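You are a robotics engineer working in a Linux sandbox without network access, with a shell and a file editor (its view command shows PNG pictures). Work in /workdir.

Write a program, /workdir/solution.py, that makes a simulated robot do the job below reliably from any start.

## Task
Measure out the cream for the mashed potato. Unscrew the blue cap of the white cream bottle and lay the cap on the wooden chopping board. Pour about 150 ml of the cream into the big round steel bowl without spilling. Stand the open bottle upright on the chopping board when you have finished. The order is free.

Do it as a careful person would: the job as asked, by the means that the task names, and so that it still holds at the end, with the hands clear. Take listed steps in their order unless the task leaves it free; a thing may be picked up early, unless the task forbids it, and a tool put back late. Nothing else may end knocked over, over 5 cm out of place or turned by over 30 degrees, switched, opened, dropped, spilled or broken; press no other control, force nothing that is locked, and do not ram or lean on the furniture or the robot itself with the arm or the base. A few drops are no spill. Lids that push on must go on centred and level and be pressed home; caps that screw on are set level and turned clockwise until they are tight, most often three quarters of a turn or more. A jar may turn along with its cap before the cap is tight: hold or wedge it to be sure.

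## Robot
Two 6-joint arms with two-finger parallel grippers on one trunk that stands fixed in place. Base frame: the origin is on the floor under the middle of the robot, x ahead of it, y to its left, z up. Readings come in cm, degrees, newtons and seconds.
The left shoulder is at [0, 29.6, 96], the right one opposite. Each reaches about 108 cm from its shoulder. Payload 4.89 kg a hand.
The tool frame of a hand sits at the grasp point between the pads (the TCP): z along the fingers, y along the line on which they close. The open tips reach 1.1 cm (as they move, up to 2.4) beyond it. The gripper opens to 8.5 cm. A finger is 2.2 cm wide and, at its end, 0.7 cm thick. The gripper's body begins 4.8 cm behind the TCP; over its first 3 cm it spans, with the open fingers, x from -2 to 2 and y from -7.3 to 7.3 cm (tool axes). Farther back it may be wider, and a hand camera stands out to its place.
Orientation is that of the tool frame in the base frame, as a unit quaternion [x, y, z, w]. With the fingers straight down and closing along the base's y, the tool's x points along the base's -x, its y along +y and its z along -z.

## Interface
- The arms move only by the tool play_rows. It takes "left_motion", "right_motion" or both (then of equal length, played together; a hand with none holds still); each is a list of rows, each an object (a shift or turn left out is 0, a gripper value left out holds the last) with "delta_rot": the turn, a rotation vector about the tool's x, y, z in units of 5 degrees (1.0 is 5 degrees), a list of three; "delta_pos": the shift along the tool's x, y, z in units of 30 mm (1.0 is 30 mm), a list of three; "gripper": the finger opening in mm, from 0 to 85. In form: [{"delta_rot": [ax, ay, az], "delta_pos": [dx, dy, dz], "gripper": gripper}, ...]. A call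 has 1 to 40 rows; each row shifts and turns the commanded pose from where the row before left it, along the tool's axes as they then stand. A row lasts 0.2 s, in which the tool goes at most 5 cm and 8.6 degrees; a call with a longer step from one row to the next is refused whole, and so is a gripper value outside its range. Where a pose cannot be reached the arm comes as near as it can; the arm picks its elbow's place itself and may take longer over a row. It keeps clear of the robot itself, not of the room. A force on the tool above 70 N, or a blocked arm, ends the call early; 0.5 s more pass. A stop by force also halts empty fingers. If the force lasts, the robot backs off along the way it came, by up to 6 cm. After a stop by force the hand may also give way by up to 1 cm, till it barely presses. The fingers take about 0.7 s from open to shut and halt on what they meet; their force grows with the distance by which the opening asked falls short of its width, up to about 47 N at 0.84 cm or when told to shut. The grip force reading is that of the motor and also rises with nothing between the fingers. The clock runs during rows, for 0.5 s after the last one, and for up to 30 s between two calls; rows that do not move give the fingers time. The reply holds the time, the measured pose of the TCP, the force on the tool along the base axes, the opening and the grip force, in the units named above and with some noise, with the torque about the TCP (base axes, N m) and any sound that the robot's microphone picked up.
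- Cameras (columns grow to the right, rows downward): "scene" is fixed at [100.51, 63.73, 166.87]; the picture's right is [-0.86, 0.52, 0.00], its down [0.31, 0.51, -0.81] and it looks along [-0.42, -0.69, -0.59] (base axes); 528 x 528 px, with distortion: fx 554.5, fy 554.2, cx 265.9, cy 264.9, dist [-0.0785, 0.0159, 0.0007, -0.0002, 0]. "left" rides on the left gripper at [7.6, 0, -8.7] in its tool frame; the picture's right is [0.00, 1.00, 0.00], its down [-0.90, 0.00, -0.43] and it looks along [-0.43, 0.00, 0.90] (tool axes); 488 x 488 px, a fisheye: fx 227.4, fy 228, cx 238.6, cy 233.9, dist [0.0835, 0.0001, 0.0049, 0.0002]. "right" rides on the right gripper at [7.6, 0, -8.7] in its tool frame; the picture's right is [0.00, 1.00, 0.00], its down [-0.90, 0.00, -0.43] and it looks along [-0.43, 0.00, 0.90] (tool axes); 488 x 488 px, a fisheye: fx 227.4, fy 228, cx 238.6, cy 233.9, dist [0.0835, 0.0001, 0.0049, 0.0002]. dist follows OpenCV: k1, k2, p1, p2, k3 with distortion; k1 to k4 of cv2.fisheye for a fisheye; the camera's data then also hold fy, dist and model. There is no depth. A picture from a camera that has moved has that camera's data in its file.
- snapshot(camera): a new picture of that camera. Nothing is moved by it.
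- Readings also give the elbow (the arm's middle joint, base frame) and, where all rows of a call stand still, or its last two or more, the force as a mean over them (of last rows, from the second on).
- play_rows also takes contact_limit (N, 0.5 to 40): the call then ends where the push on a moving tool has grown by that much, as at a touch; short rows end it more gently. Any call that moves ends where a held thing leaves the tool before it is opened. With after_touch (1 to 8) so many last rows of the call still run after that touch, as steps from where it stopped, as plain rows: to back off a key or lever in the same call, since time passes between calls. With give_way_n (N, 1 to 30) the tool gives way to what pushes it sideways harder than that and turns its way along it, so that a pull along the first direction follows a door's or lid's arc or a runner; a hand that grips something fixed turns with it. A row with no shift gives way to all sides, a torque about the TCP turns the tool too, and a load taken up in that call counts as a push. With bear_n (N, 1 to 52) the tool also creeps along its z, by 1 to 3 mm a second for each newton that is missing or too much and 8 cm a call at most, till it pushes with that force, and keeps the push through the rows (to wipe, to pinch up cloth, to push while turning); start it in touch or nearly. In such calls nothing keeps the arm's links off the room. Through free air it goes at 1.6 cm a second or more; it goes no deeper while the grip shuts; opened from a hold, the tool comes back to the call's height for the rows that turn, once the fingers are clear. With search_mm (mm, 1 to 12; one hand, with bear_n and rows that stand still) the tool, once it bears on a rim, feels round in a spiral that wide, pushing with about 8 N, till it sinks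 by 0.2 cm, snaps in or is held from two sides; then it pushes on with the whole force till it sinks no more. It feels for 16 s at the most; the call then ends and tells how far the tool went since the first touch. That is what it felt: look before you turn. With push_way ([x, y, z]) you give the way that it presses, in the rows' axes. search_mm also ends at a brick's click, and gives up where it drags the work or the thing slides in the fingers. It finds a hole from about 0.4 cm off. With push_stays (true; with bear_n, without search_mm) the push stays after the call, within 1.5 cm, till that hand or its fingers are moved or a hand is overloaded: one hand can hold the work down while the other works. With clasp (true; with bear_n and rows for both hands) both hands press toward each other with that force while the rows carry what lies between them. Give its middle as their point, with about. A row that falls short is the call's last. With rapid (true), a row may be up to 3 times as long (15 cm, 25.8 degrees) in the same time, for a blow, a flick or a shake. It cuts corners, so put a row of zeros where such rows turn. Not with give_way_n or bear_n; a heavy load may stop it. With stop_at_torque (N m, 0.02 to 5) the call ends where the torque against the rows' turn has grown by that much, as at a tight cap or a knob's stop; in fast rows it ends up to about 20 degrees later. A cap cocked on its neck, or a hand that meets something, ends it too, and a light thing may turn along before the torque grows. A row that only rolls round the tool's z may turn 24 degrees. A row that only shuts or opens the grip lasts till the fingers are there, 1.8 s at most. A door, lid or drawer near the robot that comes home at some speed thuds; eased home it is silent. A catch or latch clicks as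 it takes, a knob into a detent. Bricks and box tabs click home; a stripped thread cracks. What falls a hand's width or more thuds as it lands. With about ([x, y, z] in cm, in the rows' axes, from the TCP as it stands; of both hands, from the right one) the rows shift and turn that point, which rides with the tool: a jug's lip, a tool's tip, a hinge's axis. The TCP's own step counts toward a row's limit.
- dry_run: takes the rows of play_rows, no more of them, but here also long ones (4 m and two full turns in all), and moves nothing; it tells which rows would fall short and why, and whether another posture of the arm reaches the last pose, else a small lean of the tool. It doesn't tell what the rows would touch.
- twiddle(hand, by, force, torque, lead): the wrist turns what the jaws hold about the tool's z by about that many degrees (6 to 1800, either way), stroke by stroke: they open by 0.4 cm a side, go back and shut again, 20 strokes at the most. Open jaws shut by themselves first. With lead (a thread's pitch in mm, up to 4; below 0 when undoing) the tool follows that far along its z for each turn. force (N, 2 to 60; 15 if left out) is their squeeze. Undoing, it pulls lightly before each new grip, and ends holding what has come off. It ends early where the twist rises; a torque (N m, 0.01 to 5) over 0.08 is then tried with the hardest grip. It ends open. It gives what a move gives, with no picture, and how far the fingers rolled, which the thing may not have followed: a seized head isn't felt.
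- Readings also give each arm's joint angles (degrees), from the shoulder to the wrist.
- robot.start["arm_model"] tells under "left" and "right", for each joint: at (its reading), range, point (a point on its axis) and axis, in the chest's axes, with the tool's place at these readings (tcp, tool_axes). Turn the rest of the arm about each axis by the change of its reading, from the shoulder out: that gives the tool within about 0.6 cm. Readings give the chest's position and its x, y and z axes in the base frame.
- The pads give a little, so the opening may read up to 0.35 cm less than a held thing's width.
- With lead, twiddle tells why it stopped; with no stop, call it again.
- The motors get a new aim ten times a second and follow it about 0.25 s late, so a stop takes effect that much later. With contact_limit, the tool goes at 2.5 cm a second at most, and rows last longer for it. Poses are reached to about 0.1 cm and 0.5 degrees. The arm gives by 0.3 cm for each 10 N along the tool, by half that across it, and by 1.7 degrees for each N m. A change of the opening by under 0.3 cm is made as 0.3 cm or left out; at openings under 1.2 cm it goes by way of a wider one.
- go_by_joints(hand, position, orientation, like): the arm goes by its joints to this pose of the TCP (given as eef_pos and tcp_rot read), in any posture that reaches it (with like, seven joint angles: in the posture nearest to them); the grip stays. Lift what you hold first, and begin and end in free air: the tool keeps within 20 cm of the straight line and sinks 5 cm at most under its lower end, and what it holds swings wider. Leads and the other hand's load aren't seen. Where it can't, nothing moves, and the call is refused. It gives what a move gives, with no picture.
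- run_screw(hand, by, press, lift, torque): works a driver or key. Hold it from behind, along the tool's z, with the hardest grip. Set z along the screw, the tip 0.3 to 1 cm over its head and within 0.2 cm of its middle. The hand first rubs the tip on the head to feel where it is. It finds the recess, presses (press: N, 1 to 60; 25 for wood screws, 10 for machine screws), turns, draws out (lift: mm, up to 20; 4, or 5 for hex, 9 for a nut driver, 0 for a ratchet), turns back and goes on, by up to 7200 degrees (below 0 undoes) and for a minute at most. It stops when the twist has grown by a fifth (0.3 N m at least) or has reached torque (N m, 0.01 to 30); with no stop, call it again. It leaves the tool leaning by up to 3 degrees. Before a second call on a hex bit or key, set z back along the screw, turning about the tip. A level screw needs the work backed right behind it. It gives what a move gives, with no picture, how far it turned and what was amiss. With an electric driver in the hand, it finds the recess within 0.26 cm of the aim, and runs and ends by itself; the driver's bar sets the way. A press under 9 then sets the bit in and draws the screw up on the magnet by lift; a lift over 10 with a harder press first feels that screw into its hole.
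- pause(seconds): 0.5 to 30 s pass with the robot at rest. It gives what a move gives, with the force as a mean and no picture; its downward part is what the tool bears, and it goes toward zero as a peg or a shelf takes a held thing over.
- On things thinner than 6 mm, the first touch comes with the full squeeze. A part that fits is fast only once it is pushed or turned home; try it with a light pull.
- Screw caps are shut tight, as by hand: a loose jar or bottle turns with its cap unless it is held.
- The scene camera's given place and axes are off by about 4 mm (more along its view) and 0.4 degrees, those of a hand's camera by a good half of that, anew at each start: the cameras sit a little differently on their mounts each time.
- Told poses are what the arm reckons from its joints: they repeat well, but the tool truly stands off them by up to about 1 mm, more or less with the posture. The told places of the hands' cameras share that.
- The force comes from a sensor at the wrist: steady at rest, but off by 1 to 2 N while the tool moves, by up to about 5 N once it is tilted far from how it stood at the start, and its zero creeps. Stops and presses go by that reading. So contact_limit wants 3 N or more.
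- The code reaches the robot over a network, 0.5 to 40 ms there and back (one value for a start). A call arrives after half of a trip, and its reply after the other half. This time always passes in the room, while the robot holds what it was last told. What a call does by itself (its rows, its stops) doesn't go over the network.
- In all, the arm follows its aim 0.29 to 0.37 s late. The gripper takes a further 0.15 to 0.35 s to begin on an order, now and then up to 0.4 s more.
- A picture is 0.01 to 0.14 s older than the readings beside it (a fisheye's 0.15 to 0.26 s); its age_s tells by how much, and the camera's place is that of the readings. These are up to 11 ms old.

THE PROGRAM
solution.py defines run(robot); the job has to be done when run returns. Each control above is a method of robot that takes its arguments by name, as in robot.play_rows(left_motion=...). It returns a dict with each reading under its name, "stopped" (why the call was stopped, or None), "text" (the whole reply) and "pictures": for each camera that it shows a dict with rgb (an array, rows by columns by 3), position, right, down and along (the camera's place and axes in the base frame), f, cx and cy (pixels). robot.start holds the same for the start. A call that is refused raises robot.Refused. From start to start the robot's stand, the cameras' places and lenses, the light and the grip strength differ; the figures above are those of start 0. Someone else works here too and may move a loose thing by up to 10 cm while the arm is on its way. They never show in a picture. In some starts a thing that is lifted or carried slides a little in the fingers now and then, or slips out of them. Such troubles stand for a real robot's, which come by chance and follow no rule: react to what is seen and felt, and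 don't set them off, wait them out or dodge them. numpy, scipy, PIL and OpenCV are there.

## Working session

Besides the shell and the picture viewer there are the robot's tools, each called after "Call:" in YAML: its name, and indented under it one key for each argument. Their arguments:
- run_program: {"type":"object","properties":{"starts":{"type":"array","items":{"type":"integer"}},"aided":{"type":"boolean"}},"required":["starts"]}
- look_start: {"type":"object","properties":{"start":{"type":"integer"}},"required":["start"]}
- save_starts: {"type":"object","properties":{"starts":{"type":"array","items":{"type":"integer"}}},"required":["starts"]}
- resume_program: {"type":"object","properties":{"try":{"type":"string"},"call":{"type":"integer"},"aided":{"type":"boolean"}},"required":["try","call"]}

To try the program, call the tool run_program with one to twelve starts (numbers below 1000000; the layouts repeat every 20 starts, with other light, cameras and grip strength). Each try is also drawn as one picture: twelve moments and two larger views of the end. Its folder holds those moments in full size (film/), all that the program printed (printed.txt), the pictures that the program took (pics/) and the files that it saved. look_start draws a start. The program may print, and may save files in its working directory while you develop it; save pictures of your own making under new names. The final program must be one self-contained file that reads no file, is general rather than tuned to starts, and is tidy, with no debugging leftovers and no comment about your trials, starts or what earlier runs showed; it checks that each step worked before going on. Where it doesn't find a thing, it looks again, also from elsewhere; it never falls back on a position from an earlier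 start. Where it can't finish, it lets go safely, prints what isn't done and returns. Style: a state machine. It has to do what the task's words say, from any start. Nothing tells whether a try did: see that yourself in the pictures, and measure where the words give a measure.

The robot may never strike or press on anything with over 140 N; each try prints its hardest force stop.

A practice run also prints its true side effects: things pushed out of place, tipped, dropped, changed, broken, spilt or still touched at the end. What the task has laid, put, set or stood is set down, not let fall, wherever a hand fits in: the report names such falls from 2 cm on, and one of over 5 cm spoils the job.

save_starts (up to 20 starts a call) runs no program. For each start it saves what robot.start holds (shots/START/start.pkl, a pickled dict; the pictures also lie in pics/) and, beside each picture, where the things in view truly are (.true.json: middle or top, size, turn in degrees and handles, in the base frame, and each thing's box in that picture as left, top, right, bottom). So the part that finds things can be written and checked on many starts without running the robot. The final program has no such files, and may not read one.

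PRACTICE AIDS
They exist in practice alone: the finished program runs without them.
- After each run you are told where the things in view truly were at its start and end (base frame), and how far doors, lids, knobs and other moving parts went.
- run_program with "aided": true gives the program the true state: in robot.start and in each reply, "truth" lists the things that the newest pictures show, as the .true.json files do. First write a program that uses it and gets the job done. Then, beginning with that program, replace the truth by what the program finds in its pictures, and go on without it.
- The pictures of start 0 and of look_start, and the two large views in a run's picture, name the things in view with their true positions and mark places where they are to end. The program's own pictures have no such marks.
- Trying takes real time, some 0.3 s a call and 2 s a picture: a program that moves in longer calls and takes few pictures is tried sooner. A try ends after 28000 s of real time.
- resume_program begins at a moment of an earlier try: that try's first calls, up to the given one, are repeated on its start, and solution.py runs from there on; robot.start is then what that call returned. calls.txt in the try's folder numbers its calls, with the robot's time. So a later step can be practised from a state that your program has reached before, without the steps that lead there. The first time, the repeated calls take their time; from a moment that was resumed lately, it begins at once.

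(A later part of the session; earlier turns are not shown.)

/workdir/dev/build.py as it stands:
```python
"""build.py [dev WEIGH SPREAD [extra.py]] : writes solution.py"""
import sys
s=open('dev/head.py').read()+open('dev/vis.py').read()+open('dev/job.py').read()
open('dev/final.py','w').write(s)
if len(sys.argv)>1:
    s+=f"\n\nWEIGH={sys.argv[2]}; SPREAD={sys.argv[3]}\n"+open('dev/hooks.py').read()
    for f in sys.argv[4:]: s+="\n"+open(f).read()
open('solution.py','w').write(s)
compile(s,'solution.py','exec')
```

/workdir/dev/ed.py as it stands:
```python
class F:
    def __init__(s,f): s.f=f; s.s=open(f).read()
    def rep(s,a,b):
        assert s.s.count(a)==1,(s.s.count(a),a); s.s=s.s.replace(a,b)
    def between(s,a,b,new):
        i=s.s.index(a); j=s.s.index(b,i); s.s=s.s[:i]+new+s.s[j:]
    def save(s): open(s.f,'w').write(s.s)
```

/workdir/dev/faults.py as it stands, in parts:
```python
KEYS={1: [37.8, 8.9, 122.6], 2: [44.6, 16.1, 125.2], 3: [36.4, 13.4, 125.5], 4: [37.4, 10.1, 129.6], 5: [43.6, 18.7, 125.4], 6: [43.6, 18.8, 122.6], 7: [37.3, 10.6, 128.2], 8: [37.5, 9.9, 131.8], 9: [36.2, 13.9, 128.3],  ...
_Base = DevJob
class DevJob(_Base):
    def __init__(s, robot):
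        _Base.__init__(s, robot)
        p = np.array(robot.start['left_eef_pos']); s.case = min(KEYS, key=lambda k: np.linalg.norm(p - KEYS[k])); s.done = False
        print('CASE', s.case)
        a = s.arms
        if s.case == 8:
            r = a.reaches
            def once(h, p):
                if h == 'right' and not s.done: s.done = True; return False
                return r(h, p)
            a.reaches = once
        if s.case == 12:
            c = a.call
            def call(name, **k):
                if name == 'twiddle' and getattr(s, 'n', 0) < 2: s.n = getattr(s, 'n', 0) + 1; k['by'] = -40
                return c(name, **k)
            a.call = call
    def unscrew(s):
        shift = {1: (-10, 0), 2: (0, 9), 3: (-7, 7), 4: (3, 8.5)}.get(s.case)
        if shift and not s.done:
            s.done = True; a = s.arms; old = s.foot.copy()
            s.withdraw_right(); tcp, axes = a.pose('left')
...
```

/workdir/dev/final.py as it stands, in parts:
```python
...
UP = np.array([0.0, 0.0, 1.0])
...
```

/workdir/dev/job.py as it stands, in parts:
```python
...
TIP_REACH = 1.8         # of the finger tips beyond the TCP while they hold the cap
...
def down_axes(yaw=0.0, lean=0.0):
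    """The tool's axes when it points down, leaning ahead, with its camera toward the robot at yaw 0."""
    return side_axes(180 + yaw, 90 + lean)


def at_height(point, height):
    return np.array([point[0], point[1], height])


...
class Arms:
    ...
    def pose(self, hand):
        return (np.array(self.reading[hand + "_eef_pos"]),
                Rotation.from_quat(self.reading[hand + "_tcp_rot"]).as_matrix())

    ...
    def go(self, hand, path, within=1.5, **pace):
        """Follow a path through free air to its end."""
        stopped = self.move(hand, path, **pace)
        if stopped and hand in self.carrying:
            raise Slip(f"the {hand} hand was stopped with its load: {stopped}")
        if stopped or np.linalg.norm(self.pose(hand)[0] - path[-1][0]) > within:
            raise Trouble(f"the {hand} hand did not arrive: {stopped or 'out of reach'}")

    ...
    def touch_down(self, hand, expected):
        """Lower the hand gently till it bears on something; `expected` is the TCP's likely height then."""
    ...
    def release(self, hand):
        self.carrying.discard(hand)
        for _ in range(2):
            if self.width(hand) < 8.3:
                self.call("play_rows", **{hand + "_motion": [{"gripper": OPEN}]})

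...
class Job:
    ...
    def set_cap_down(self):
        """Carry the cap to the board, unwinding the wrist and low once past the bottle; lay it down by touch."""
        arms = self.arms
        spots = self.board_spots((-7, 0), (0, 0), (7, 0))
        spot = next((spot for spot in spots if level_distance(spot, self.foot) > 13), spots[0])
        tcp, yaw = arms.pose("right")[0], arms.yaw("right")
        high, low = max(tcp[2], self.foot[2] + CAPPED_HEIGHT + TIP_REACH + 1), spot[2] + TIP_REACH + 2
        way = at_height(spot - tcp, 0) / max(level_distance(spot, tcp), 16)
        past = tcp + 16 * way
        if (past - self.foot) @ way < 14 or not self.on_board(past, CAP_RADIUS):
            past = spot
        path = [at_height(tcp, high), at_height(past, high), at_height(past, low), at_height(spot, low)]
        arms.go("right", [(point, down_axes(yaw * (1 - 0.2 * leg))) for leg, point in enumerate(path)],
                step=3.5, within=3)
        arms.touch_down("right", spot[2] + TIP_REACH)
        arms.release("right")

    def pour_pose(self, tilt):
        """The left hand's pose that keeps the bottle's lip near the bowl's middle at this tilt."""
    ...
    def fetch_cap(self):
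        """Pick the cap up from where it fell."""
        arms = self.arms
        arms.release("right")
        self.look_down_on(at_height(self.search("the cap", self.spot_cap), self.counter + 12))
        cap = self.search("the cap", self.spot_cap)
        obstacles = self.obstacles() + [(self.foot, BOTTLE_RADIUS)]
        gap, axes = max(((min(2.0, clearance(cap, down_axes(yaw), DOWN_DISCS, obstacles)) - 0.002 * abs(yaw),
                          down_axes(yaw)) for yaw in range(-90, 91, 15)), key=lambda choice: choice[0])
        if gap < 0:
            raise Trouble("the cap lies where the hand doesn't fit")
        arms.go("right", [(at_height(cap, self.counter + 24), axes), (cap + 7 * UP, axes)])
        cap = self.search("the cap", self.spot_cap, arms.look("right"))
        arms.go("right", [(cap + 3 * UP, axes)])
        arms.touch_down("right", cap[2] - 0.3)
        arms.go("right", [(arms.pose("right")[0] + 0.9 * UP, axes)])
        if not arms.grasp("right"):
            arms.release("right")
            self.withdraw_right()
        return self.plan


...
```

Call:
run_program:
  starts: [1,2,3,4,5,6,7,8,9,10,11,12]
  aided: true

```text
start 1: the program ran to its end; ended at 208 s after 188 calls; force stops 0; side effects: none; picture: runs/009_start1/film.png
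truly, at the start (base frame, cm): cream bottle middle [60.8, -3.5, 98.7], turned 65.0 degrees; steel mixing bowl middle [63.0, 27.0, 95.9], turned 90.0 degrees; chopping board top [63.0, -29.8, 93.2], turned 90.0 degrees; cream cap middle [60.8, -3.5, 107.0], turned 65.0 degrees; salt mill head middle [68.5, -2.0, 102.2], turned to 0.0 degrees (shut 0.0, open 360.0); salt mill middle [68.5, -2.0, 94.9], turned 90.0 degrees; end-grain chopping board middle [63.0, -29.8, 91.6], turned 87.0 degrees; pepper mill head middle [75.8, -2.8, 102.2], turned to 0.0 degrees (shut 0.0, open 360.0)
truly, at the end (base frame, cm): cream bottle middle [60.9, -25.2, 102.0], turned 52.0 degrees; steel mixing bowl middle [63.0, 27.0, 95.9], turned 90.0 degrees; chopping board top [63.0, -29.8, 93.2], turned 90.0 degrees; salt mill head middle [68.5, -2.0, 102.2], turned to 0.0 degrees (shut 0.0, open 360.0); end-grain chopping board middle [63.0, -29.8, 91.6], turned 88.0 degrees; cream cap middle [62.0, -37.1, 94.0], turned -44.0 degrees; salt mill middle [68.5, -2.0, 94.9], turned 90.0 degrees; pepper mill head middle [75.8, -2.8, 102.2], turned to 0.0 degrees (shut 0.0, open 360.0); pepper mill middle [75.8, -2.8, 94.9], turned 90.0 degrees; butter block middle [65.0, -58.2, 93.2]
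truly, parts that move: salt mill head turns from 0 (shut) to 360 (open) degrees: 0 at the start, 0 to 0 on the way, 0 at the end; pepper mill head turns from 0 (shut) to 360 (open) degrees: 0 at the start, 0 to 0 on the way, 0 at the end
CASE 1
All done. The bowl holds about 143 ml.
survey take_b take_b take_b unscre lay_ca lift_b aim pour measur stand_ check | t 207.5 target 150.0 tilt 80.8 weights []

start 2: the program ran to its end; ended at 210 s after 194 calls; force stops 0; side effects: none; picture: runs/009_start2/film.png
truly, at the start (base frame, cm): cream bottle middle [70.8, -3.5, 98.7], turned 65.0 degrees; steel mixing bowl middle [73.0, 27.0, 95.9], turned 90.0 degrees; chopping board top [73.0, -29.8, 93.2], turned 90.0 degrees; cream cap middle [70.8, -3.5, 107.0], turned 65.0 degrees; salt mill head middle [78.5, -2.0, 102.2], turned to 0.0 degrees (shut 0.0, open 360.0)
truly, at the end (base frame, cm): cream bottle middle [70.7, -24.9, 102.0], turned 56.0 degrees; steel mixing bowl middle [73.0, 27.0, 95.9], turned 90.0 degrees; chopping board top [73.0, -29.8, 93.2], turned 90.0 degrees; end-grain chopping board middle [73.0, -29.8, 91.6], turned 88.0 degrees; salt mill head middle [78.5, -2.0, 102.2], turned to 0.0 degrees (shut 0.0, open 360.0); cream cap middle [72.6, -37.1, 94.0], turned -23.0 degrees; salt mill middle [78.5, -2.0, 94.9], turned 90.0 degrees; pepper mill head middle [85.8, -2.8, 102.2], turned to 0.0 degrees (shut 0.0, open 360.0); pepper mill middle [85.8, -2.8, 94.9], turned 90.0 degrees
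truly, parts that move: salt mill head turns from 0 (shut) to 360 (open) degrees: 0 at the start, 0 to 0 on the way, 0 at the end; pepper mill head turns from 0 (shut) to 360 (open) degrees: 0 at the start, 0 to 0 on the way, 0 at the end
CASE 2
All done. The bowl holds about 152 ml.
survey take_b take_b take_b unscre lay_ca lift_b aim pour measur top_up measur stand_ check | t 210.2 target 150.0 tilt 81.1 weights []

start 3: the program ran to its end; ended at 205 s after 187 calls; force stops 0; side effects: none; picture: runs/009_start3/film.png
truly, at the start (base frame, cm): cream bottle middle [65.8, -3.5, 98.7], turned 65.0 degrees; steel mixing bowl middle [68.0, 27.0, 95.9], turned 90.0 degrees; chopping board top [68.0, -29.8, 93.2], turned 90.0 degrees; cream cap middle [65.8, -3.5, 107.0], turned 65.0 degrees
truly, at the end (base frame, cm): cream bottle middle [66.0, -24.9, 102.0], turned 53.0 degrees; steel mixing bowl middle [68.0, 27.0, 95.9], turned 90.0 degrees; chopping board top [68.0, -29.8, 93.2], turned 90.0 degrees; end-grain chopping board middle [68.0, -29.8, 91.6], turned 88.0 degrees; salt mill head middle [73.5, -2.0, 102.2], turned to 0.0 degrees (shut 0.0, open 360.0); cream cap middle [67.7, -36.9, 94.0], turned -42.0 degrees; salt mill middle [73.5, -2.0, 94.9], turned 90.0 degrees; pepper mill head middle [80.8, -2.8, 102.2], turned to 0.0 degrees (shut 0.0, open 360.0); pepper mill middle [80.8, -2.8, 94.9], turned 90.0 degrees
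truly, parts that move: salt mill head turns from 0 (shut) to 360 (open) degrees: 0 at the start, 0 to 0 on the way, 0 at the end; pepper mill head turns from 0 (shut) to 360 (open) degrees: 0 at the start, 0 to 0 on the way, 0 at the end
CASE 3
All done. The bowl holds about 148 ml.
survey take_b take_b take_b unscre lay_ca lift_b aim pour measur stand_ check | t 204.7 target 150.0 tilt 79.3 weights []

start 4: the program ran to its end; ended at 207 s after 203 calls; force stops 0; side effects: none; picture: runs/009_start4/film.png
truly, at the start (base frame, cm): cream bottle middle [65.8, -8.5, 98.7], turned 65.0 degrees; steel mixing bowl middle [68.0, 22.0, 95.9], turned 90.0 degrees; chopping board top [68.0, -34.8, 93.2], turned 90.0 degrees; cream cap middle [65.8, -8.5, 107.0], turned 65.0 degrees
truly, at the end (base frame, cm): cream bottle middle [65.9, -30.4, 102.0], turned 51.0 degrees; steel mixing bowl middle [68.0, 22.0, 95.9], turned 90.0 degrees; chopping board top [68.0, -34.8, 93.2], turned 90.0 degrees; salt mill head middle [73.5, -7.0, 102.2], turned to 0.0 degrees (shut 0.0, open 360.0); end-grain chopping board middle [68.0, -34.8, 91.6], turned 88.0 degrees; cream cap middle [67.8, -41.3, 94.0], turned -33.0 degrees; salt mill middle [73.5, -7.0, 94.9], turned 90.0 degrees; pepper mill head middle [80.8, -7.8, 102.2], turned to 0.0 degrees (shut 0.0, open 360.0); pepper mill middle [80.8, -7.8, 94.9], turned 90.0 degrees
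truly, parts that move: salt mill head turns from 0 (shut) to 360 (open) degrees: 0 at the start, 0 to 0 on the way, 0 at the end; pepper mill head turns from 0 (shut) to 360 (open) degrees: 0 at the start, 0 to 0 on the way, 0 at the end
CASE 4
All done. The bowl holds about 150 ml.
survey take_b take_b take_b unscre lay_ca lift_b aim pour measur stand_ check | t 206.9 target 150.0 tilt 80.8 weights []

start 5: the program ran to its end; ended at 176 s after 158 calls; force stops 0; side effects: cream/cap tipped; cream/cap on the floor; picture: runs/009_start5/film.png
truly, at the start (base frame, cm): cream bottle middle [60.8, -3.5, 98.7], turned 65.0 degrees; steel mixing bowl middle [63.0, 27.0, 95.9], turned 90.0 degrees; chopping board top [63.0, -29.8, 93.2], turned 90.0 degrees; cream cap middle [60.8, -3.5, 107.0], turned 65.0 degrees; salt mill head middle [68.5, -2.0, 102.2], turned to 0.0 degrees (shut 0.0, open 360.0); salt mill middle [68.5, -2.0, 94.9], turned 90.0 degrees
truly, at the end (base frame, cm): cream bottle middle [62.6, -25.4, 102.0], turned 52.0 degrees; steel mixing bowl middle [63.0, 27.0, 95.9], turned 90.0 degrees; chopping board top [63.0, -29.8, 93.2], turned 90.0 degrees; salt mill head middle [68.5, -2.0, 102.2], turned to 0.0 degrees (shut 0.0, open 360.0); end-grain chopping board middle [63.0, -29.8, 91.6], turned 87.0 degrees; salt mill middle [68.5, -2.0, 94.9], turned 90.0 degrees; pepper mill head middle [75.8, -2.8, 102.2], turned to 0.0 degrees (shut 0.0, open 360.0); pepper mill middle [75.8, -2.8, 94.9], turned 90.0 degrees; butter block middle [65.0, -58.2, 93.2]
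truly, parts that move: salt mill head turns from 0 (shut) to 360 (open) degrees: 0 at the start, 0 to 0 on the way, 0 at the end; pepper mill head turns from 0 (shut) to 360 (open) degrees: 0 at the start, 0 to 0 on the way, 0 at the end
CASE 5
the right hand has lost what it held
Giving up: the cap is not to be seen
Not done: lay the cap on the board. The bowl holds about 151 ml.
survey take_b unscre lay_ca lift_b aim pour measur stand_ check | t 175.6 target 150.0 tilt 78.9 weights []

start 6: the program ran to its end; ended at 163 s after 144 calls; force stops 0; side effects: cream/cap tipped; picture: runs/009_start6/film.png
truly, at the start (base frame, cm): cream bottle middle [70.8, -3.5, 98.7], turned 65.0 degrees; steel mixing bowl middle [73.0, 27.0, 95.9], turned 90.0 degrees; chopping board top [73.0, -29.8, 93.2], turned 90.0 degrees; cream cap middle [70.8, -3.5, 107.0], turned 65.0 degrees
truly, at the end (base frame, cm): cream bottle middle [71.0, -25.4, 102.0], turned 56.0 degrees; steel mixing bowl middle [73.0, 27.0, 95.9], turned 90.0 degrees; chopping board top [73.0, -29.8, 93.2], turned 90.0 degrees; cream cap middle [72.0, -15.7, 94.0], turned -81.0 degrees; end-grain chopping board middle [73.0, -29.8, 91.6], turned 88.0 degrees; salt mill head middle [78.5, -2.0, 102.2], turned to 0.0 degrees (shut 0.0, open 360.0); salt mill middle [78.5, -2.0, 94.9], turned 90.0 degrees; pepper mill head middle [85.8, -2.8, 102.2], turned to 0.0 degrees (shut 0.0, open 360.0); pepper mill middle [85.8, -2.8, 94.9], turned 90.0 degrees
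truly, parts that move: salt mill head turns from 0 (shut) to 360 (open) degrees: 0 at the start, 0 to 0 on the way, 0 at the end; pepper mill head turns from 0 (shut) to 360 (open) degrees: 0 at the start, 0 to 0 on the way, 0 at the end
CASE 6
the right hand has lost what it held
All done. The bowl holds about 154 ml.
survey take_b unscre lay_ca lift_b aim pour measur stand_ check | t 163.1 target 150.0 tilt 84.5 weights []

start 7: the program ran to its end; ended at 141 s after 115 calls; force stops 0; side effects: none; picture: runs/009_start7/film.png
truly, at the start (base frame, cm): cream bottle middle [65.8, -3.5, 98.7], turned 65.0 degrees; steel mixing bowl middle [68.0, 27.0, 95.9], turned 90.0 degrees; chopping board top [68.0, -29.8, 93.2], turned 90.0 degrees; cream cap middle [65.8, -3.5, 107.0], turned 65.0 degrees
truly, at the end (base frame, cm): cream bottle middle [65.4, -3.5, 98.7], turned 66.0 degrees; steel mixing bowl middle [68.0, 27.0, 95.9], turned 90.0 degrees; chopping board top [68.0, -29.8, 93.2], turned 90.0 degrees; salt mill head middle [73.5, -2.0, 102.2], turned to 0.0 degrees (shut 0.0, open 360.0); salt mill middle [73.5, -2.0, 94.9], turned 90.0 degrees; pepper mill head middle [80.8, -2.8, 102.2], turned to 0.0 degrees (shut 0.0, open 360.0); pepper mill middle [80.8, -2.8, 94.9], turned 90.0 degrees; cream cap middle [66.9, -37.5, 94.0], turned -47.0 degrees; end-grain chopping board middle [68.0, -29.8, 91.6], turned 87.0 degrees
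truly, parts that move: salt mill head turns from 0 (shut) to 360 (open) degrees: 0 at the start, 0 to 0 on the way, 0 at the end; pepper mill head turns from 0 (shut) to 360 (open) degrees: 0 at the start, 0 to 0 on the way, 0 at the end
CASE 7
Giving up: injected
Not done: pour about 150 ml; stand the open bottle on the board. The bowl holds about 44 ml.
survey take_b unscre lay_ca lift_b aim pour | t 140.9 target 150.0 tilt 50.0 weights []

start 8: the program ran to its end; ended at 204 s after 189 calls; force stops 0; side effects: none; picture: runs/009_start8/film.png
truly, at the start (base frame, cm): cream bottle middle [65.8, -8.5, 98.7], turned 65.0 degrees; steel mixing bowl middle [68.0, 22.0, 95.9], turned 90.0 degrees; chopping board top [68.0, -34.8, 93.2], turned 90.0 degrees; cream cap middle [65.8, -8.5, 107.0], turned 65.0 degrees; end-grain chopping board middle [68.0, -34.8, 91.6], turned 87.0 degrees; salt mill head middle [73.5, -7.0, 102.2], turned to 0.0 degrees (shut 0.0, open 360.0); salt mill middle [73.5, -7.0, 94.9], turned 90.0 degrees
truly, at the end (base frame, cm): cream bottle middle [66.5, -30.7, 102.0], turned 51.0 degrees; steel mixing bowl middle [68.0, 22.0, 95.9], turned 90.0 degrees; chopping board top [68.0, -34.8, 93.2], turned 90.0 degrees; end-grain chopping board middle [68.0, -34.8, 91.6], turned 88.0 degrees; salt mill head middle [73.5, -7.0, 102.2], turned to 0.0 degrees (shut 0.0, open 360.0); cream cap middle [67.1, -42.3, 94.0], turned -72.0 degrees; salt mill middle [73.5, -7.0, 94.9], turned 90.0 degrees; pepper mill head middle [80.8, -7.8, 102.2], turned to 0.0 degrees (shut 0.0, open 360.0); pepper mill middle [80.8, -7.8, 94.9], turned 90.0 degrees
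truly, parts that move: salt mill head turns from 0 (shut) to 360 (open) degrees: 0 at the start, 0 to 0 on the way, 0 at the end; pepper mill head turns from 0 (shut) to 360 (open) degrees: 0 at the start, 0 to 0 on the way, 0 at the end
CASE 8
All done. The bowl holds about 155 ml.
survey take_b unscre lift_b stand_ take_b unscre lay_ca lift_b aim pour measur stand_ check | t 203.7 target 150.0 tilt 82.9 weights []

start 9: the program ran to its end; ended at 176 s after 155 calls; force stops 0; side effects: none; picture: runs/009_start9/film.png
truly, at the start (base frame, cm): cream bottle middle [60.8, -3.5, 98.7], turned 65.0 degrees; steel mixing bowl middle [63.0, 27.0, 95.9], turned 90.0 degrees; chopping board top [63.0, -29.8, 93.2], turned 90.0 degrees; cream cap middle [60.8, -3.5, 107.0], turned 65.0 degrees; end-grain chopping board middle [63.0, -29.8, 91.6], turned 87.0 degrees; salt mill head middle [68.5, -2.0, 102.2], turned to 0.0 degrees (shut 0.0, open 360.0)
truly, at the end (base frame, cm): cream bottle middle [63.4, -23.1, 102.0], turned 54.0 degrees; steel mixing bowl middle [63.0, 27.0, 95.9], turned 90.0 degrees; chopping board top [63.0, -29.8, 93.2], turned 90.0 degrees; salt mill head middle [68.5, -2.0, 102.2], turned to 0.0 degrees (shut 0.0, open 360.0); end-grain chopping board middle [63.0, -29.8, 91.6], turned 87.0 degrees; salt mill middle [68.5, -2.0, 94.9], turned 90.0 degrees; pepper mill head middle [75.8, -2.8, 102.2], turned to 0.0 degrees (shut 0.0, open 360.0); pepper mill middle [75.8, -2.8, 94.9], turned 90.0 degrees; cream cap middle [83.5, -17.7, 90.7], turned -53.0 degrees; butter block middle [65.0, -58.2, 93.2]
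truly, parts that move: salt mill head turns from 0 (shut) to 360 (open) degrees: 0 at the start, 0 to 0 on the way, 0 at the end; pepper mill head turns from 0 (shut) to 360 (open) degrees: 0 at the start, 0 to 0 on the way, 0 at the end
CASE 9
the right hand has lost what it held
Giving up: the right hand did not arrive: out of reach
Not done: lay the cap on the board. The bowl holds about 151 ml.
survey take_b unscre lay_ca lift_b aim pour measur stand_ check fetch_ | t 175.8 target 150.0 tilt 84.3 weights []

start 10: the program ran to its end; ended at 192 s after 159 calls; force stops 0; side effects: none; picture: runs/009_start10/film.png
truly, at the start (base frame, cm): cream bottle middle [70.8, -3.5, 98.7], turned 65.0 degrees; steel mixing bowl middle [73.0, 27.0, 95.9], turned 90.0 degrees; chopping board top [73.0, -29.8, 93.2], turned 90.0 degrees; cream cap middle [70.8, -3.5, 107.0], turned 65.0 degrees; salt mill head middle [78.5, -2.0, 102.2], turned to 0.0 degrees (shut 0.0, open 360.0)
truly, at the end (base frame, cm): cream bottle middle [68.0, -27.6, 102.0], turned 53.0 degrees; steel mixing bowl middle [73.0, 27.0, 95.9], turned 90.0 degrees; chopping board top [73.0, -29.8, 93.2], turned 90.0 degrees; cream cap middle [71.1, -18.7, 94.0], turned 19.0 degrees; end-grain chopping board middle [73.0, -29.8, 91.6], turned 87.0 degrees; salt mill head middle [78.5, -2.0, 102.2], turned to 0.0 degrees (shut 0.0, open 360.0); salt mill middle [78.5, -2.0, 94.9], turned 90.0 degrees; pepper mill head middle [85.8, -2.8, 102.2], turned to 0.0 degrees (shut 0.0, open 360.0); pepper mill middle [85.8, -2.8, 94.9], turned 90.0 degrees
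truly, parts that move: salt mill head turns from 0 (shut) to 360 (open) degrees: 0 at the start, 0 to 0 on the way, 0 at the end; pepper mill head turns from 0 (shut) to 360 (open) degrees: 0 at the start, 0 to 0 on the way, 0 at the end
CASE 10
the right hand has lost what it held
All done. The bowl holds about 146 ml.
survey take_b unscre lay_ca lift_b aim pour aim measur top_up measur top_up measur stand_ check | t 191.7 target 150.0 tilt 77.8 weights []

start 11: the program ran to its end; ended at 87 s after 60 calls; force stops 0; side effects: none; picture: runs/009_start11/film.png
truly, at the start (base frame, cm): cream bottle middle [65.8, -3.5, 98.7], turned 65.0 degrees; steel mixing bowl middle [68.0, 27.0, 95.9], turned 90.0 degrees; chopping board top [68.0, -29.8, 93.2], turned 90.0 degrees; cream cap middle [65.8, -3.5, 107.0], turned 65.0 degrees; salt mill head middle [73.5, -2.0, 102.2], turned to 0.0 degrees (shut 0.0, open 360.0)
truly, at the end (base frame, cm): cream bottle middle [65.9, -3.4, 98.7], turned 66.0 degrees; steel mixing bowl middle [68.0, 27.0, 95.9], turned 90.0 degrees; chopping board top [68.0, -29.8, 93.2], turned 90.0 degrees; salt mill head middle [73.5, -2.0, 102.2], turned to 0.0 degrees (shut 0.0, open 360.0); salt mill middle [73.5, -2.0, 94.9], turned 90.0 degrees; pepper mill head middle [80.8, -2.8, 102.2], turned to 0.0 degrees (shut 0.0, open 360.0); pepper mill middle [80.8, -2.8, 94.9], turned 90.0 degrees; cream cap middle [67.6, -36.4, 94.0], turned -46.0 degrees; end-grain chopping board middle [68.0, -29.8, 91.6], turned 88.0 degrees
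truly, parts that move: salt mill head turns from 0 (shut) to 360 (open) degrees: 0 at the start, 0 to 0 on the way, 0 at the end; pepper mill head turns from 0 (shut) to 360 (open) degrees: 0 at the start, 0 to 0 on the way, 0 at the end
CASE 11
Giving up: injected
Not done: lay the cap on the board; pour about 150 ml; stand the open bottle on the board. The bowl holds about 0 ml.
survey take_b unscre lay_ca | t 87.2 target 150.0 tilt 50.0 weights []

start 12: the program ran to its end; ended at 192 s after 168 calls; force stops 0; side effects: none; picture: runs/009_start12/film.png
truly, at the start (base frame, cm): cream bottle middle [65.8, -8.5, 98.7], turned 65.0 degrees; steel mixing bowl middle [68.0, 22.0, 95.9], turned 90.0 degrees; chopping board top [68.0, -34.8, 93.2], turned 90.0 degrees; cream cap middle [65.8, -8.5, 107.0], turned 65.0 degrees; salt mill head middle [73.5, -7.0, 102.2], turned to 0.0 degrees (shut 0.0, open 360.0); salt mill middle [73.5, -7.0, 94.9], turned 90.0 degrees
truly, at the end (base frame, cm): cream bottle middle [66.5, -31.1, 102.0], turned 52.0 degrees; steel mixing bowl middle [68.0, 22.0, 95.9], turned 90.0 degrees; chopping board top [68.0, -34.8, 93.2], turned 90.0 degrees; end-grain chopping board middle [68.0, -34.8, 91.6], turned 88.0 degrees; salt mill head middle [73.5, -7.0, 102.2], turned to 0.0 degrees (shut 0.0, open 360.0); cream cap middle [67.8, -43.2, 94.0], turned 33.0 degrees; salt mill middle [73.5, -7.0, 94.9], turned 90.0 degrees; pepper mill head middle [80.8, -7.8, 102.2], turned to 0.0 degrees (shut 0.0, open 360.0); pepper mill middle [80.8, -7.8, 94.9], turned 90.0 degrees
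truly, parts that move: salt mill head turns from 0 (shut) to 360 (open) degrees: 0 at the start, 0 to 0 on the way, 0 at the end; pepper mill head turns from 0 (shut) to 360 (open) degrees: 0 at the start, 0 to 0 on the way, 0 at the end
CASE 12
All done. The bowl holds about 158 ml.
survey take_b unscre unscre lay_ca lift_b aim pour measur top_up measur stand_ check | t 191.8 target 150.0 tilt 82.8 weights []
```

```bash
cd /workdir && grep -A14 "STATE lay_cap" runs/009_start10/trace.txt | cut -c1-200; echo; grep -A30 "STATE fetch_cap" runs/009_start9/trace.txt | cut -c1-200; echo;  grep -A10 "STATE lay_cap" runs/006_start10/trace.txt | cut -c1-200; grep -E "GAUGE|STATE (top_up|measure|aim)" runs/009_start10/trace.txt | grep -v " 0.0$" | awk '{if($1=="GAUGE") printf "%s:%.0f ", $4,$5; else printf "| %s ", $2}'; echo; grep -A24 "STATE unscrew" runs/009_start12/trace.txt | grep -v snapshot| cut -c1-160 | tail -42
```

```text
STATE lay_cap 50 63.6 10:33:43
  51 67.0 play_rows right [71.56, -19.38, 97.5] w 3.57 2.0 F [-0.4, 0.3, 0.4] stopped in row 15 (right hand): the held thing left the tool; the commanded pose is now the measured one
      TRUE cream cap [ 70.8  -3.4 110.1] -> [ 71.1 -18.7  94. ] tilt 0
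  52 68.0 pause 0.5
  53 69.8 play_rows right [71.56, -19.37, 97.51] w 8.53 0.1 F [-0.2, -0.1, 0.3] 
STATE lift_bottle 53 69.8 10:34:02
  54 71.9 play_rows right [71.54, -19.39, 118.01] w 8.53 0.0 F [-0.2, -0.2, -0.2] 
  55 76.3 play_rows right [58.12, -34.06, 130.0] w 8.53 0.1 F [-0.5, 0.9, -0.3] 
  56 76.3 snapshot left
    > cap_share 0.0 (0.00s)
  57 77.3 play_rows left [71.04, -3.52, 99.97] w 6.8 52.1 F [-1.6, -1.9, -4.6] 
      TRUE cream bottle [70.9 -3.4 98.7] -> [ 70.9  -3.4 101.2] tilt 0
  58 78.3 pause 0.5
  59 78.3 snapshot left
    > fit_bottle (array([70.75, -3.44, 92.51]), 0.7784152079147297) (0.04s)

STATE fetch_cap 145 165.4 10:54:21
  146 165.4 snapshot right
  147 165.4 snapshot scene
    > locate_cap [ 84.42 -17.31  90.34] (0.03s)
  148 168.5 play_rows right [80.46, -21.37, 118.92] w 8.47 0.0 F [-0.4, -1.0, 1.1] 
  149 169.5 pause 0.5
  150 169.5 snapshot right
  151 169.5 snapshot scene
    > locate_cap [ 84.22 -17.49  89.92] (0.03s)
  152 171.0 play_rows right [83.59, -18.11, 114.77] w 8.47 0.2 F [-0.8, -0.8, 1.0] 
  153 171.9 play_rows right [83.59, -18.13, 114.74] w 8.47 0.0 F [-0.6, -0.9, 0.5] 
  154 174.8 play_rows right [58.16, -34.02, 130.17] w 8.47 0.0 F [-0.2, -1.4, -0.5] 
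  155 175.8 play_rows left [52.2, -16.8, 111.87] w 8.52 0.2 F [-0.4, -3.6, -3.3] 
END 151.14497981644672 []

STATE lay_cap 47 62.7 09:07:50
  48 63.7 pause 0.5
  49 63.7 snapshot right
  50 63.7 snapshot scene
    > find_board (array([ 72.95, -29.6 ,  93.31]), array([0.05, 1.  , 0.  ]), 0.7746397852897644) (0.20s)
    > find_board (array([ 74.45, -31.1 ,  93.31]), array([0.05, 1.  , 0.  ]), 0.7427728772163391) (0.20s)
  51 65.0 play_rows right [70.9, -3.47, 114.37] w 6.28 56.2 F [-0.2, 0.0, -0.4] 
  52 71.1 play_rows right [70.59, -35.44, 114.48] w 4.6 1.5 F [-0.4, 0.6, 0.2] stopped in row 29 (right hand): the held thing left the tool; the commanded pose is now the measured one
      TRUE cream cap [ 70.9  -3.5 113.8] -> [ 79.7 -32.5  94. ] tilt 0
  53 72.2 pause 0.5
  54 74.0 play_rows right [70.59, -35.42, 114.48] w 8.53 0.1 F [-0.6, 0.8, -0.3] 
| aim 72.5:26 74.3:72 | aim | measure 0:76 0:77 0:77 | top_up | measure 60.9:125 60.9:125 60.9:125 | top_up | measure 61.8:150 61.8:146 61.8:146 
STATE unscrew 36 29.0 10:32:23
  37 29.8 play_rows right [61.9, -12.61, 124.56] w 8.51 0.0 F [-0.7, -0.5, -0.4] 
    > cap_share 0.601508521418701 (0.00s)
  39 dry_run every row is in reach
  40 30.8 pause 0.5
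    > find_board (array([ 67.46, -35.01,  93.16]), array([0.05, 1.  , 0.  ]), 0.9729031324386597) (0.18s)
    > find_board (array([ 67.96, -36.01,  93.16]), array([0.05, 1.  , 0.  ]), 0.9876083135604858) (0.18s)
  43 32.6 play_rows right [65.91, -8.48, 113.59] w 8.51 0.2 F [0.1, 0.2, 0.2] 
  44 33.6 pause 0.5
    > locate_cap [ 65.89  -8.46 107.65] (0.01s)
  47 34.5 play_rows right [65.88, -8.49, 110.59] w 8.51 0.0 F [0.3, -0.2, 0.3] 
  48 36.5 play_rows right [65.89, -8.46, 107.52] w 8.51 0.0 F [-0.1, -0.1, 0.1] 
  49 43.5 twiddle right [65.87, -8.39, 107.6] w 7.77 0.1 F [0.0, -0.2, 0.1] 
  50 49.8 twiddle right [65.85, -8.37, 107.69] w 7.77 0.2 F [0.0, -0.1, 0.4] 
  51 50.8 play_rows right [65.85, -8.37, 107.69] w 8.51 0.1 F [-0.2, -0.1, 0.2] 
  52 51.8 play_rows right [65.83, -8.38, 113.6] w 8.51 0.1 F [-0.3, -0.4, 0.4] 
STATE unscrew 52 51.8 10:33:25
  53 55.4 play_rows right [62.02, -12.48, 124.53] w 8.51 0.2 F [-0.4, -1.3, 0.5] 
    > cap_share 0.5541898799609443 (0.00s)
  55 dry_run every row is in reach
  56 56.4 pause 0.5
    > find_board (array([ 67.46, -35.01,  93.16]), array([0.05, 1.  , 0.  ]), 0.973792314529419) (0.18s)
    > find_board (array([ 67.96, -36.01,  93.16]), array([0.05, 1.  , 0.  ]), 0.9878184199333191) (0.17s)
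  59 58.2 play_rows right [65.89, -8.52, 113.6] w 8.51 0.1 F [0.0, 0.7, 0.0] 
  60 59.2 pause 0.5
    > locate_cap [ 65.9   -8.45 107.73] (0.02s)
  63 60.1 play_rows right [65.88, -8.46, 110.75] w 8.51 0.0 F [-0.3, 0.2, 0.4] 
  64 62.2 play_rows right [65.87, -8.42, 107.55] w 8.51 0.1 F [-0.1, -0.1, 0.6] 
  65 86.1 twiddle right [65.82, -8.42, 108.46] w 6.29 45.7 F [0.0, 0.1, -0.2] it has come off its thread and is still held
      TRUE cream cap [ 65.8  -8.5 107.1] -> [ 65.8  -8.5 107.9] tilt 1
  66 87.8 play_rows right [65.81, -8.43, 110.71] w 6.29 45.0 F [0.4, 0.7, -0.1] 
      TRUE cream cap [ 65.8  -8.5 107.9] -> [ 65.8  -8.5 110.2] tilt 1
STATE lay_cap 66 87.8 10:35:06
  67 93.0 play_rows right [67.72, -43.06, 96.96] w 6.29 45.4 F [-0.6, 0.9, 0.5] 
      TRUE cream cap [ 65.8  -8.5 110.2] -> [ 67.7 -43.1  96.4] tilt 1
  68 95.2 play_rows right [67.78, -43.05, 95.08] w 6.29 44.9 F [0.2, -0.4, 1.4] stopped in row 8 (right hand): the force on the tool changed by as much as was a
```

View /workdir/runs/009_start10/film.png

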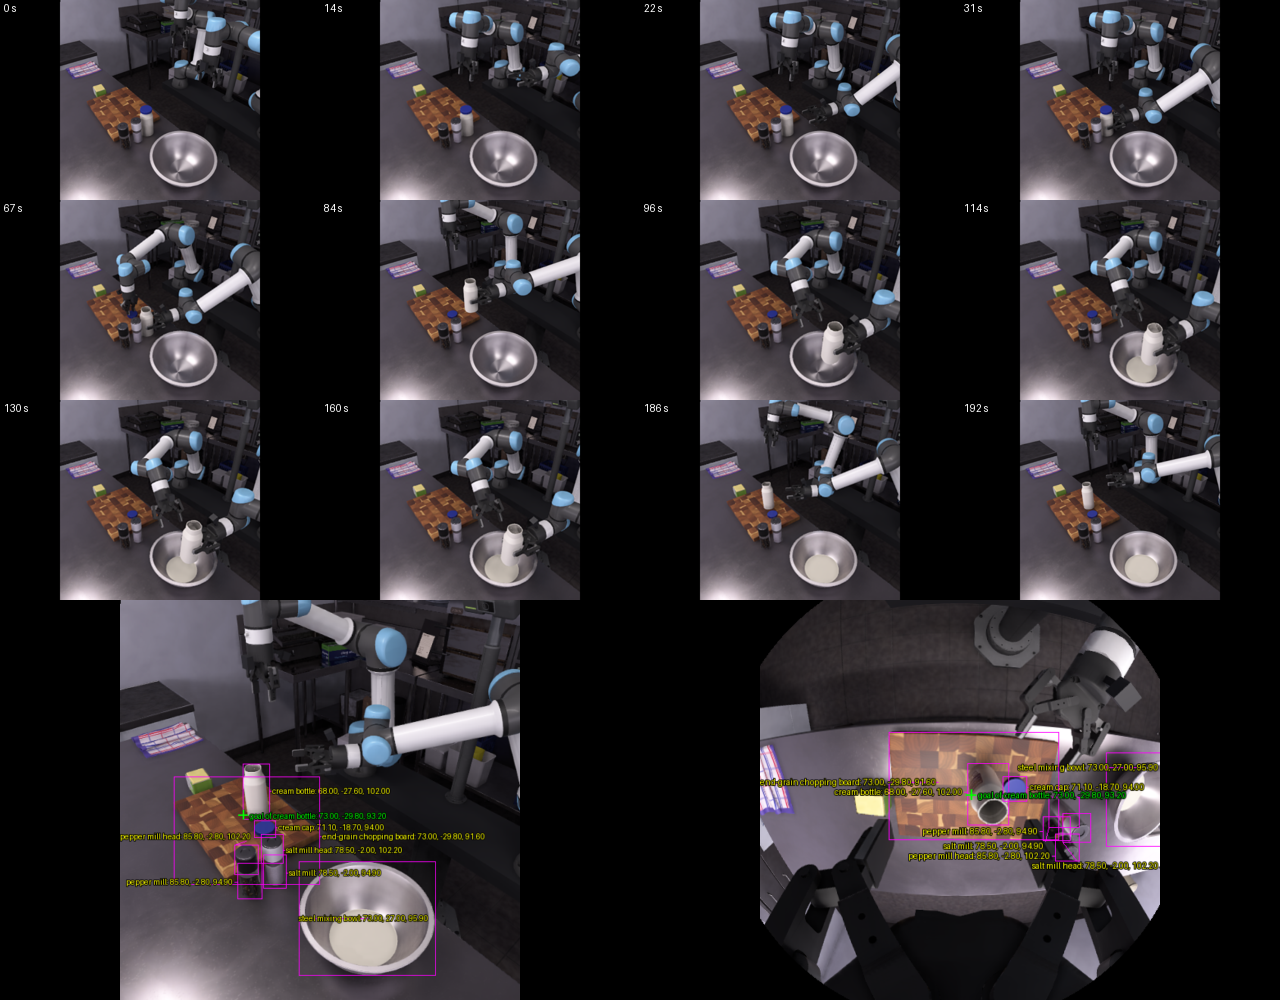

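```bash
cd /workdir && cat > /tmp/e3.py <<'EOF'
import sys; sys.path.insert(0,'dev')
from ed import F
f=F('dev/job.py')
f.rep('''        arms.go("right", [(at_height(cap, self.counter + 24), axes), (cap + 7 * UP, axes)])
''','''        arms.go("right", [(at_height(cap, self.counter + 24), axes)], within=6)
        arms.go("right", [(cap + 7 * UP, axes)])
''')
f.rep('''        arms.touch_down("right", spot[2] + TIP_REACH)
        arms.release("right")
''','''        arms.touch_down("right", spot[2] + TIP_REACH)
        arms.release("right")
        self.cap_laid = True
''')
f.save()
s=open('dev/faults.py').read()
s=s[:s.index('_Base = DevJob')]+'''_Base = DevJob
class DevJob(_Base):
    def __init__(s, robot):
        _Base.__init__(s, robot)
        p = np.array(robot.start['left_eef_pos']); s.case = min(KEYS, key=lambda k: np.linalg.norm(p - KEYS[k])); s.done = False
        print('CASE', s.case)
    def aim(s):
        s.poured = True; s.millilitres = 150
        return s.plan
    def set_cap_down(s):
        a = s.arms
        if not s.done:
            s.done = True; tcp, axes = a.pose('right')
            if s.case == 9: a.go('right', [(tcp + [7, -9, 0], down_axes(120)), (at_height(tcp + [22, -14, 0], 104), down_axes(60)), (at_height(tcp + [22, -14, 0], 95), down_axes(60))], within=8)
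            if s.case == 3: a.go('right', [(tcp + [3, 10, 0], down_axes(90)), (at_height(tcp + [3, 10, 0], 99), down_axes(90))], within=8)
            if s.case == 2: a.go('right', [(tcp + [-15, -12, 6], down_axes(90)), (at_height(tcp + [-17, -16, 0], 96), down_axes(0))], within=8)
            if s.case == 4: a.go('right', [(tcp + [-6, -6.5, 2], down_axes(90))], within=8)
            if s.case == 7: a.go('right', [(tcp + [0, 6.5, 0], axes)], within=8)
            if s.case == 6: a.go('right', [(tcp + [4, -4, 0], axes)], within=8)
            a.call('play_rows', right_motion=[{'gripper': 75}]); a.call('play_rows', right_motion=[{'gripper': 0}])
            a.go('right', [(a.pose('right')[0] + UP, a.pose('right')[1])])
        return _Base.set_cap_down(s)
'''
open('dev/faults2.py','w').write(s)
EOF
python /tmp/e3.py; python dev/build.py dev 0 "[]" dev/faults2.py
```

```text
(no output)
```

Call:
run_program:
  starts: [9,3,2,4,7,6]
  aided: true

```text
start 9: the program ran to its end; ended at 149 s after 111 calls; force stops 0; side effects: none; picture: runs/010_start9/film.png
truly, at the start (base frame, cm): cream bottle middle [60.8, -3.5, 98.7], turned 65.0 degrees; steel mixing bowl middle [63.0, 27.0, 95.9], turned 90.0 degrees; chopping board top [63.0, -29.8, 93.2], turned 90.0 degrees; cream cap middle [60.8, -3.5, 107.0], turned 65.0 degrees; end-grain chopping board middle [63.0, -29.8, 91.6], turned 87.0 degrees; salt mill head middle [68.5, -2.0, 102.2], turned to 0.0 degrees (shut 0.0, open 360.0)
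truly, at the end (base frame, cm): cream bottle middle [61.3, -24.9, 102.0], turned 52.0 degrees; steel mixing bowl middle [63.0, 27.0, 95.9], turned 90.0 degrees; chopping board top [63.0, -29.8, 93.2], turned 90.0 degrees; salt mill head middle [68.5, -2.0, 102.2], turned to 0.0 degrees (shut 0.0, open 360.0); end-grain chopping board middle [63.0, -29.8, 91.6], turned 87.0 degrees; salt mill middle [68.5, -2.0, 94.9], turned 90.0 degrees; pepper mill head middle [75.8, -2.8, 102.2], turned to 0.0 degrees (shut 0.0, open 360.0); pepper mill middle [75.8, -2.8, 94.9], turned 90.0 degrees; cream cap middle [82.9, -17.2, 90.7], turned -53.0 degrees; butter block middle [65.0, -58.2, 93.2]
truly, parts that move: salt mill head turns from 0 (shut) to 360 (open) degrees: 0 at the start, 0 to 0 on the way, 0 at the end; pepper mill head turns from 0 (shut) to 360 (open) degrees: 0 at the start, 0 to 0 on the way, 0 at the end
CASE 9
the right hand has lost what it held
Giving up: the right hand did not arrive: out of reach
While letting go: the right hand did not arrive: out of reach
Not done: lay the cap on the board. The bowl holds about 150 ml.
survey take_b unscre lay_ca lift_b stand_ check fetch_ lay_ca | t 149.2 target 150.0 tilt 50.0 weights []

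start 3: the program ran to its end; ended at 121 s after 96 calls; force stops 0; side effects: none; picture: runs/010_start3/film.png
truly, at the start (base frame, cm): cream bottle middle [65.8, -3.5, 98.7], turned 65.0 degrees; steel mixing bowl middle [68.0, 27.0, 95.9], turned 90.0 degrees; chopping board top [68.0, -29.8, 93.2], turned 90.0 degrees; cream cap middle [65.8, -3.5, 107.0], turned 65.0 degrees
truly, at the end (base frame, cm): cream bottle middle [66.2, -25.1, 102.0], turned 54.0 degrees; steel mixing bowl middle [68.0, 27.0, 95.9], turned 90.0 degrees; chopping board top [68.0, -29.8, 93.2], turned 90.0 degrees; end-grain chopping board middle [68.0, -29.8, 91.6], turned 88.0 degrees; salt mill head middle [73.5, -2.0, 102.2], turned to 0.0 degrees (shut 0.0, open 360.0); salt mill middle [73.5, -2.0, 94.9], turned 90.0 degrees; pepper mill head middle [80.8, -2.8, 102.2], turned to 0.0 degrees (shut 0.0, open 360.0); cream cap middle [70.0, 4.2, 90.7], turned -24.0 degrees; pepper mill middle [80.8, -2.8, 94.9], turned 90.0 degrees
truly, parts that move: salt mill head turns from 0 (shut) to 360 (open) degrees: 0 at the start, 0 to 0 on the way, 0 at the end; pepper mill head turns from 0 (shut) to 360 (open) degrees: 0 at the start, 0 to 0 on the way, 0 at the end
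CASE 3
the right hand has lost what it held
Giving up: the cap lies where the hand doesn't fit
Not done: lay the cap on the board. The bowl holds about 150 ml.
survey take_b unscre lay_ca lift_b stand_ check fetch_ | t 121.4 target 150.0 tilt 50.0 weights []

start 2: the program ran to its end; ended at 123 s after 105 calls; force stops 0; side effects: cream/cap tipped; cream/cap on the floor; picture: runs/010_start2/film.png
truly, at the start (base frame, cm): cream bottle middle [70.8, -3.5, 98.7], turned 65.0 degrees; steel mixing bowl middle [73.0, 27.0, 95.9], turned 90.0 degrees; chopping board top [73.0, -29.8, 93.2], turned 90.0 degrees; cream cap middle [70.8, -3.5, 107.0], turned 65.0 degrees; salt mill head middle [78.5, -2.0, 102.2], turned to 0.0 degrees (shut 0.0, open 360.0)
truly, at the end (base frame, cm): cream bottle middle [70.6, -24.8, 102.0], turned 56.0 degrees; steel mixing bowl middle [73.0, 27.0, 95.9], turned 90.0 degrees; chopping board top [73.0, -29.8, 93.2], turned 90.0 degrees; end-grain chopping board middle [73.0, -29.8, 91.6], turned 87.0 degrees; salt mill head middle [78.5, -2.0, 102.2], turned to 0.0 degrees (shut 0.0, open 360.0); salt mill middle [78.5, -2.0, 94.9], turned 90.0 degrees; pepper mill head middle [85.8, -2.8, 102.2], turned to 0.0 degrees (shut 0.0, open 360.0); pepper mill middle [85.8, -2.8, 94.9], turned 90.0 degrees
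truly, parts that move: salt mill head turns from 0 (shut) to 360 (open) degrees: 0 at the start, 0 to 0 on the way, 0 at the end; pepper mill head turns from 0 (shut) to 360 (open) degrees: 0 at the start, 0 to 0 on the way, 0 at the end
CASE 2
the right hand has lost what it held
Giving up: the cap is not to be seen
Not done: lay the cap on the board. The bowl holds about 150 ml.
survey take_b unscre lay_ca lift_b stand_ check | t 123.1 target 150.0 tilt 50.0 weights []

start 4: the program ran to its end; ended at 133 s after 124 calls; force stops 0; side effects: cream/cap tipped; picture: runs/010_start4/film.png
truly, at the start (base frame, cm): cream bottle middle [65.8, -8.5, 98.7], turned 65.0 degrees; steel mixing bowl middle [68.0, 22.0, 95.9], turned 90.0 degrees; chopping board top [68.0, -34.8, 93.2], turned 90.0 degrees; cream cap middle [65.8, -8.5, 107.0], turned 65.0 degrees
truly, at the end (base frame, cm): cream bottle middle [62.8, -25.2, 102.0], turned 43.0 degrees; steel mixing bowl middle [68.0, 22.0, 95.9], turned 90.0 degrees; chopping board top [68.0, -34.8, 93.2], turned 90.0 degrees; cream cap middle [63.1, -15.7, 94.0], turned 109.0 degrees; salt mill head middle [73.5, -7.0, 102.2], turned to 0.0 degrees (shut 0.0, open 360.0); salt mill middle [73.5, -7.0, 94.9], turned 90.0 degrees; pepper mill head middle [80.8, -7.8, 102.2], turned to 0.0 degrees (shut 0.0, open 360.0); end-grain chopping board middle [68.0, -34.8, 91.6], turned 88.0 degrees; pepper mill middle [80.8, -7.8, 94.9], turned 90.0 degrees
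truly, parts that move: salt mill head turns from 0 (shut) to 360 (open) degrees: 0 at the start, 0 to 0 on the way, 0 at the end; pepper mill head turns from 0 (shut) to 360 (open) degrees: 0 at the start, 0 to 0 on the way, 0 at the end
CASE 4
the right hand has lost what it held
Giving up: the cap lies where the hand doesn't fit
Not done: lay the cap on the board. The bowl holds about 150 ml.
survey take_b unscre lay_ca lift_b take_b lift_b stand_ check fetch_ | t 133.2 target 150.0 tilt 50.0 weights []

start 7: the program ran to its end; ended at 118 s after 101 calls; force stops 0; side effects: none; picture: runs/010_start7/film.png
truly, at the start (base frame, cm): cream bottle middle [65.8, -3.5, 98.7], turned 65.0 degrees; steel mixing bowl middle [68.0, 27.0, 95.9], turned 90.0 degrees; chopping board top [68.0, -29.8, 93.2], turned 90.0 degrees; cream cap middle [65.8, -3.5, 107.0], turned 65.0 degrees
truly, at the end (base frame, cm): cream bottle middle [65.9, -25.6, 102.0], turned 53.0 degrees; steel mixing bowl middle [68.0, 27.0, 95.9], turned 90.0 degrees; chopping board top [68.0, -29.8, 93.2], turned 90.0 degrees; end-grain chopping board middle [68.0, -29.8, 91.6], turned 88.0 degrees; salt mill head middle [73.5, -2.0, 102.2], turned to 0.0 degrees (shut 0.0, open 360.0); salt mill middle [73.5, -2.0, 94.9], turned 90.0 degrees; pepper mill head middle [80.8, -2.8, 102.2], turned to 0.0 degrees (shut 0.0, open 360.0); pepper mill middle [80.8, -2.8, 94.9], turned 90.0 degrees; cream cap middle [72.0, 12.6, 90.7], turned -46.0 degrees
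truly, parts that move: salt mill head turns from 0 (shut) to 360 (open) degrees: 0 at the start, 0 to 0 on the way, 0 at the end; pepper mill head turns from 0 (shut) to 360 (open) degrees: 0 at the start, 0 to 0 on the way, 0 at the end
CASE 7
the right hand has lost what it held
Giving up: the cap lies where the hand doesn't fit
Not done: lay the cap on the board. The bowl holds about 150 ml.
survey take_b unscre lay_ca lift_b stand_ check fetch_ | t 118.2 target 150.0 tilt 50.0 weights []

start 6: the program ran to its end; ended at 118 s after 96 calls; force stops 0; side effects: cream/cap tipped; picture: runs/010_start6/film.png
truly, at the start (base frame, cm): cream bottle middle [70.8, -3.5, 98.7], turned 65.0 degrees; steel mixing bowl middle [73.0, 27.0, 95.9], turned 90.0 degrees; chopping board top [73.0, -29.8, 93.2], turned 90.0 degrees; cream cap middle [70.8, -3.5, 107.0], turned 65.0 degrees
truly, at the end (base frame, cm): cream bottle middle [71.1, -25.2, 102.0], turned 55.0 degrees; steel mixing bowl middle [73.0, 27.0, 95.9], turned 90.0 degrees; chopping board top [73.0, -29.8, 93.2], turned 90.0 degrees; end-grain chopping board middle [73.0, -29.8, 91.6], turned 88.0 degrees; salt mill head middle [78.5, -2.0, 102.2], turned to 0.0 degrees (shut 0.0, open 360.0); cream cap middle [78.8, -9.1, 94.0], turned 11.0 degrees; salt mill middle [78.5, -2.0, 94.9], turned 90.0 degrees; pepper mill head middle [85.8, -2.8, 102.2], turned to 0.0 degrees (shut 0.0, open 360.0); pepper mill middle [85.8, -2.8, 94.9], turned 90.0 degrees
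truly, parts that move: salt mill head turns from 0 (shut) to 360 (open) degrees: 0 at the start, 0 to 0 on the way, 0 at the end; pepper mill head turns from 0 (shut) to 360 (open) degrees: 0 at the start, 0 to 0 on the way, 0 at the end
CASE 6
the right hand has lost what it held
Giving up: the cap lies where the hand doesn't fit
Not done: lay the cap on the board. The bowl holds about 150 ml.
survey take_b unscre lay_ca lift_b stand_ check fetch_ | t 118.2 target 150.0 tilt 50.0 weights []
```

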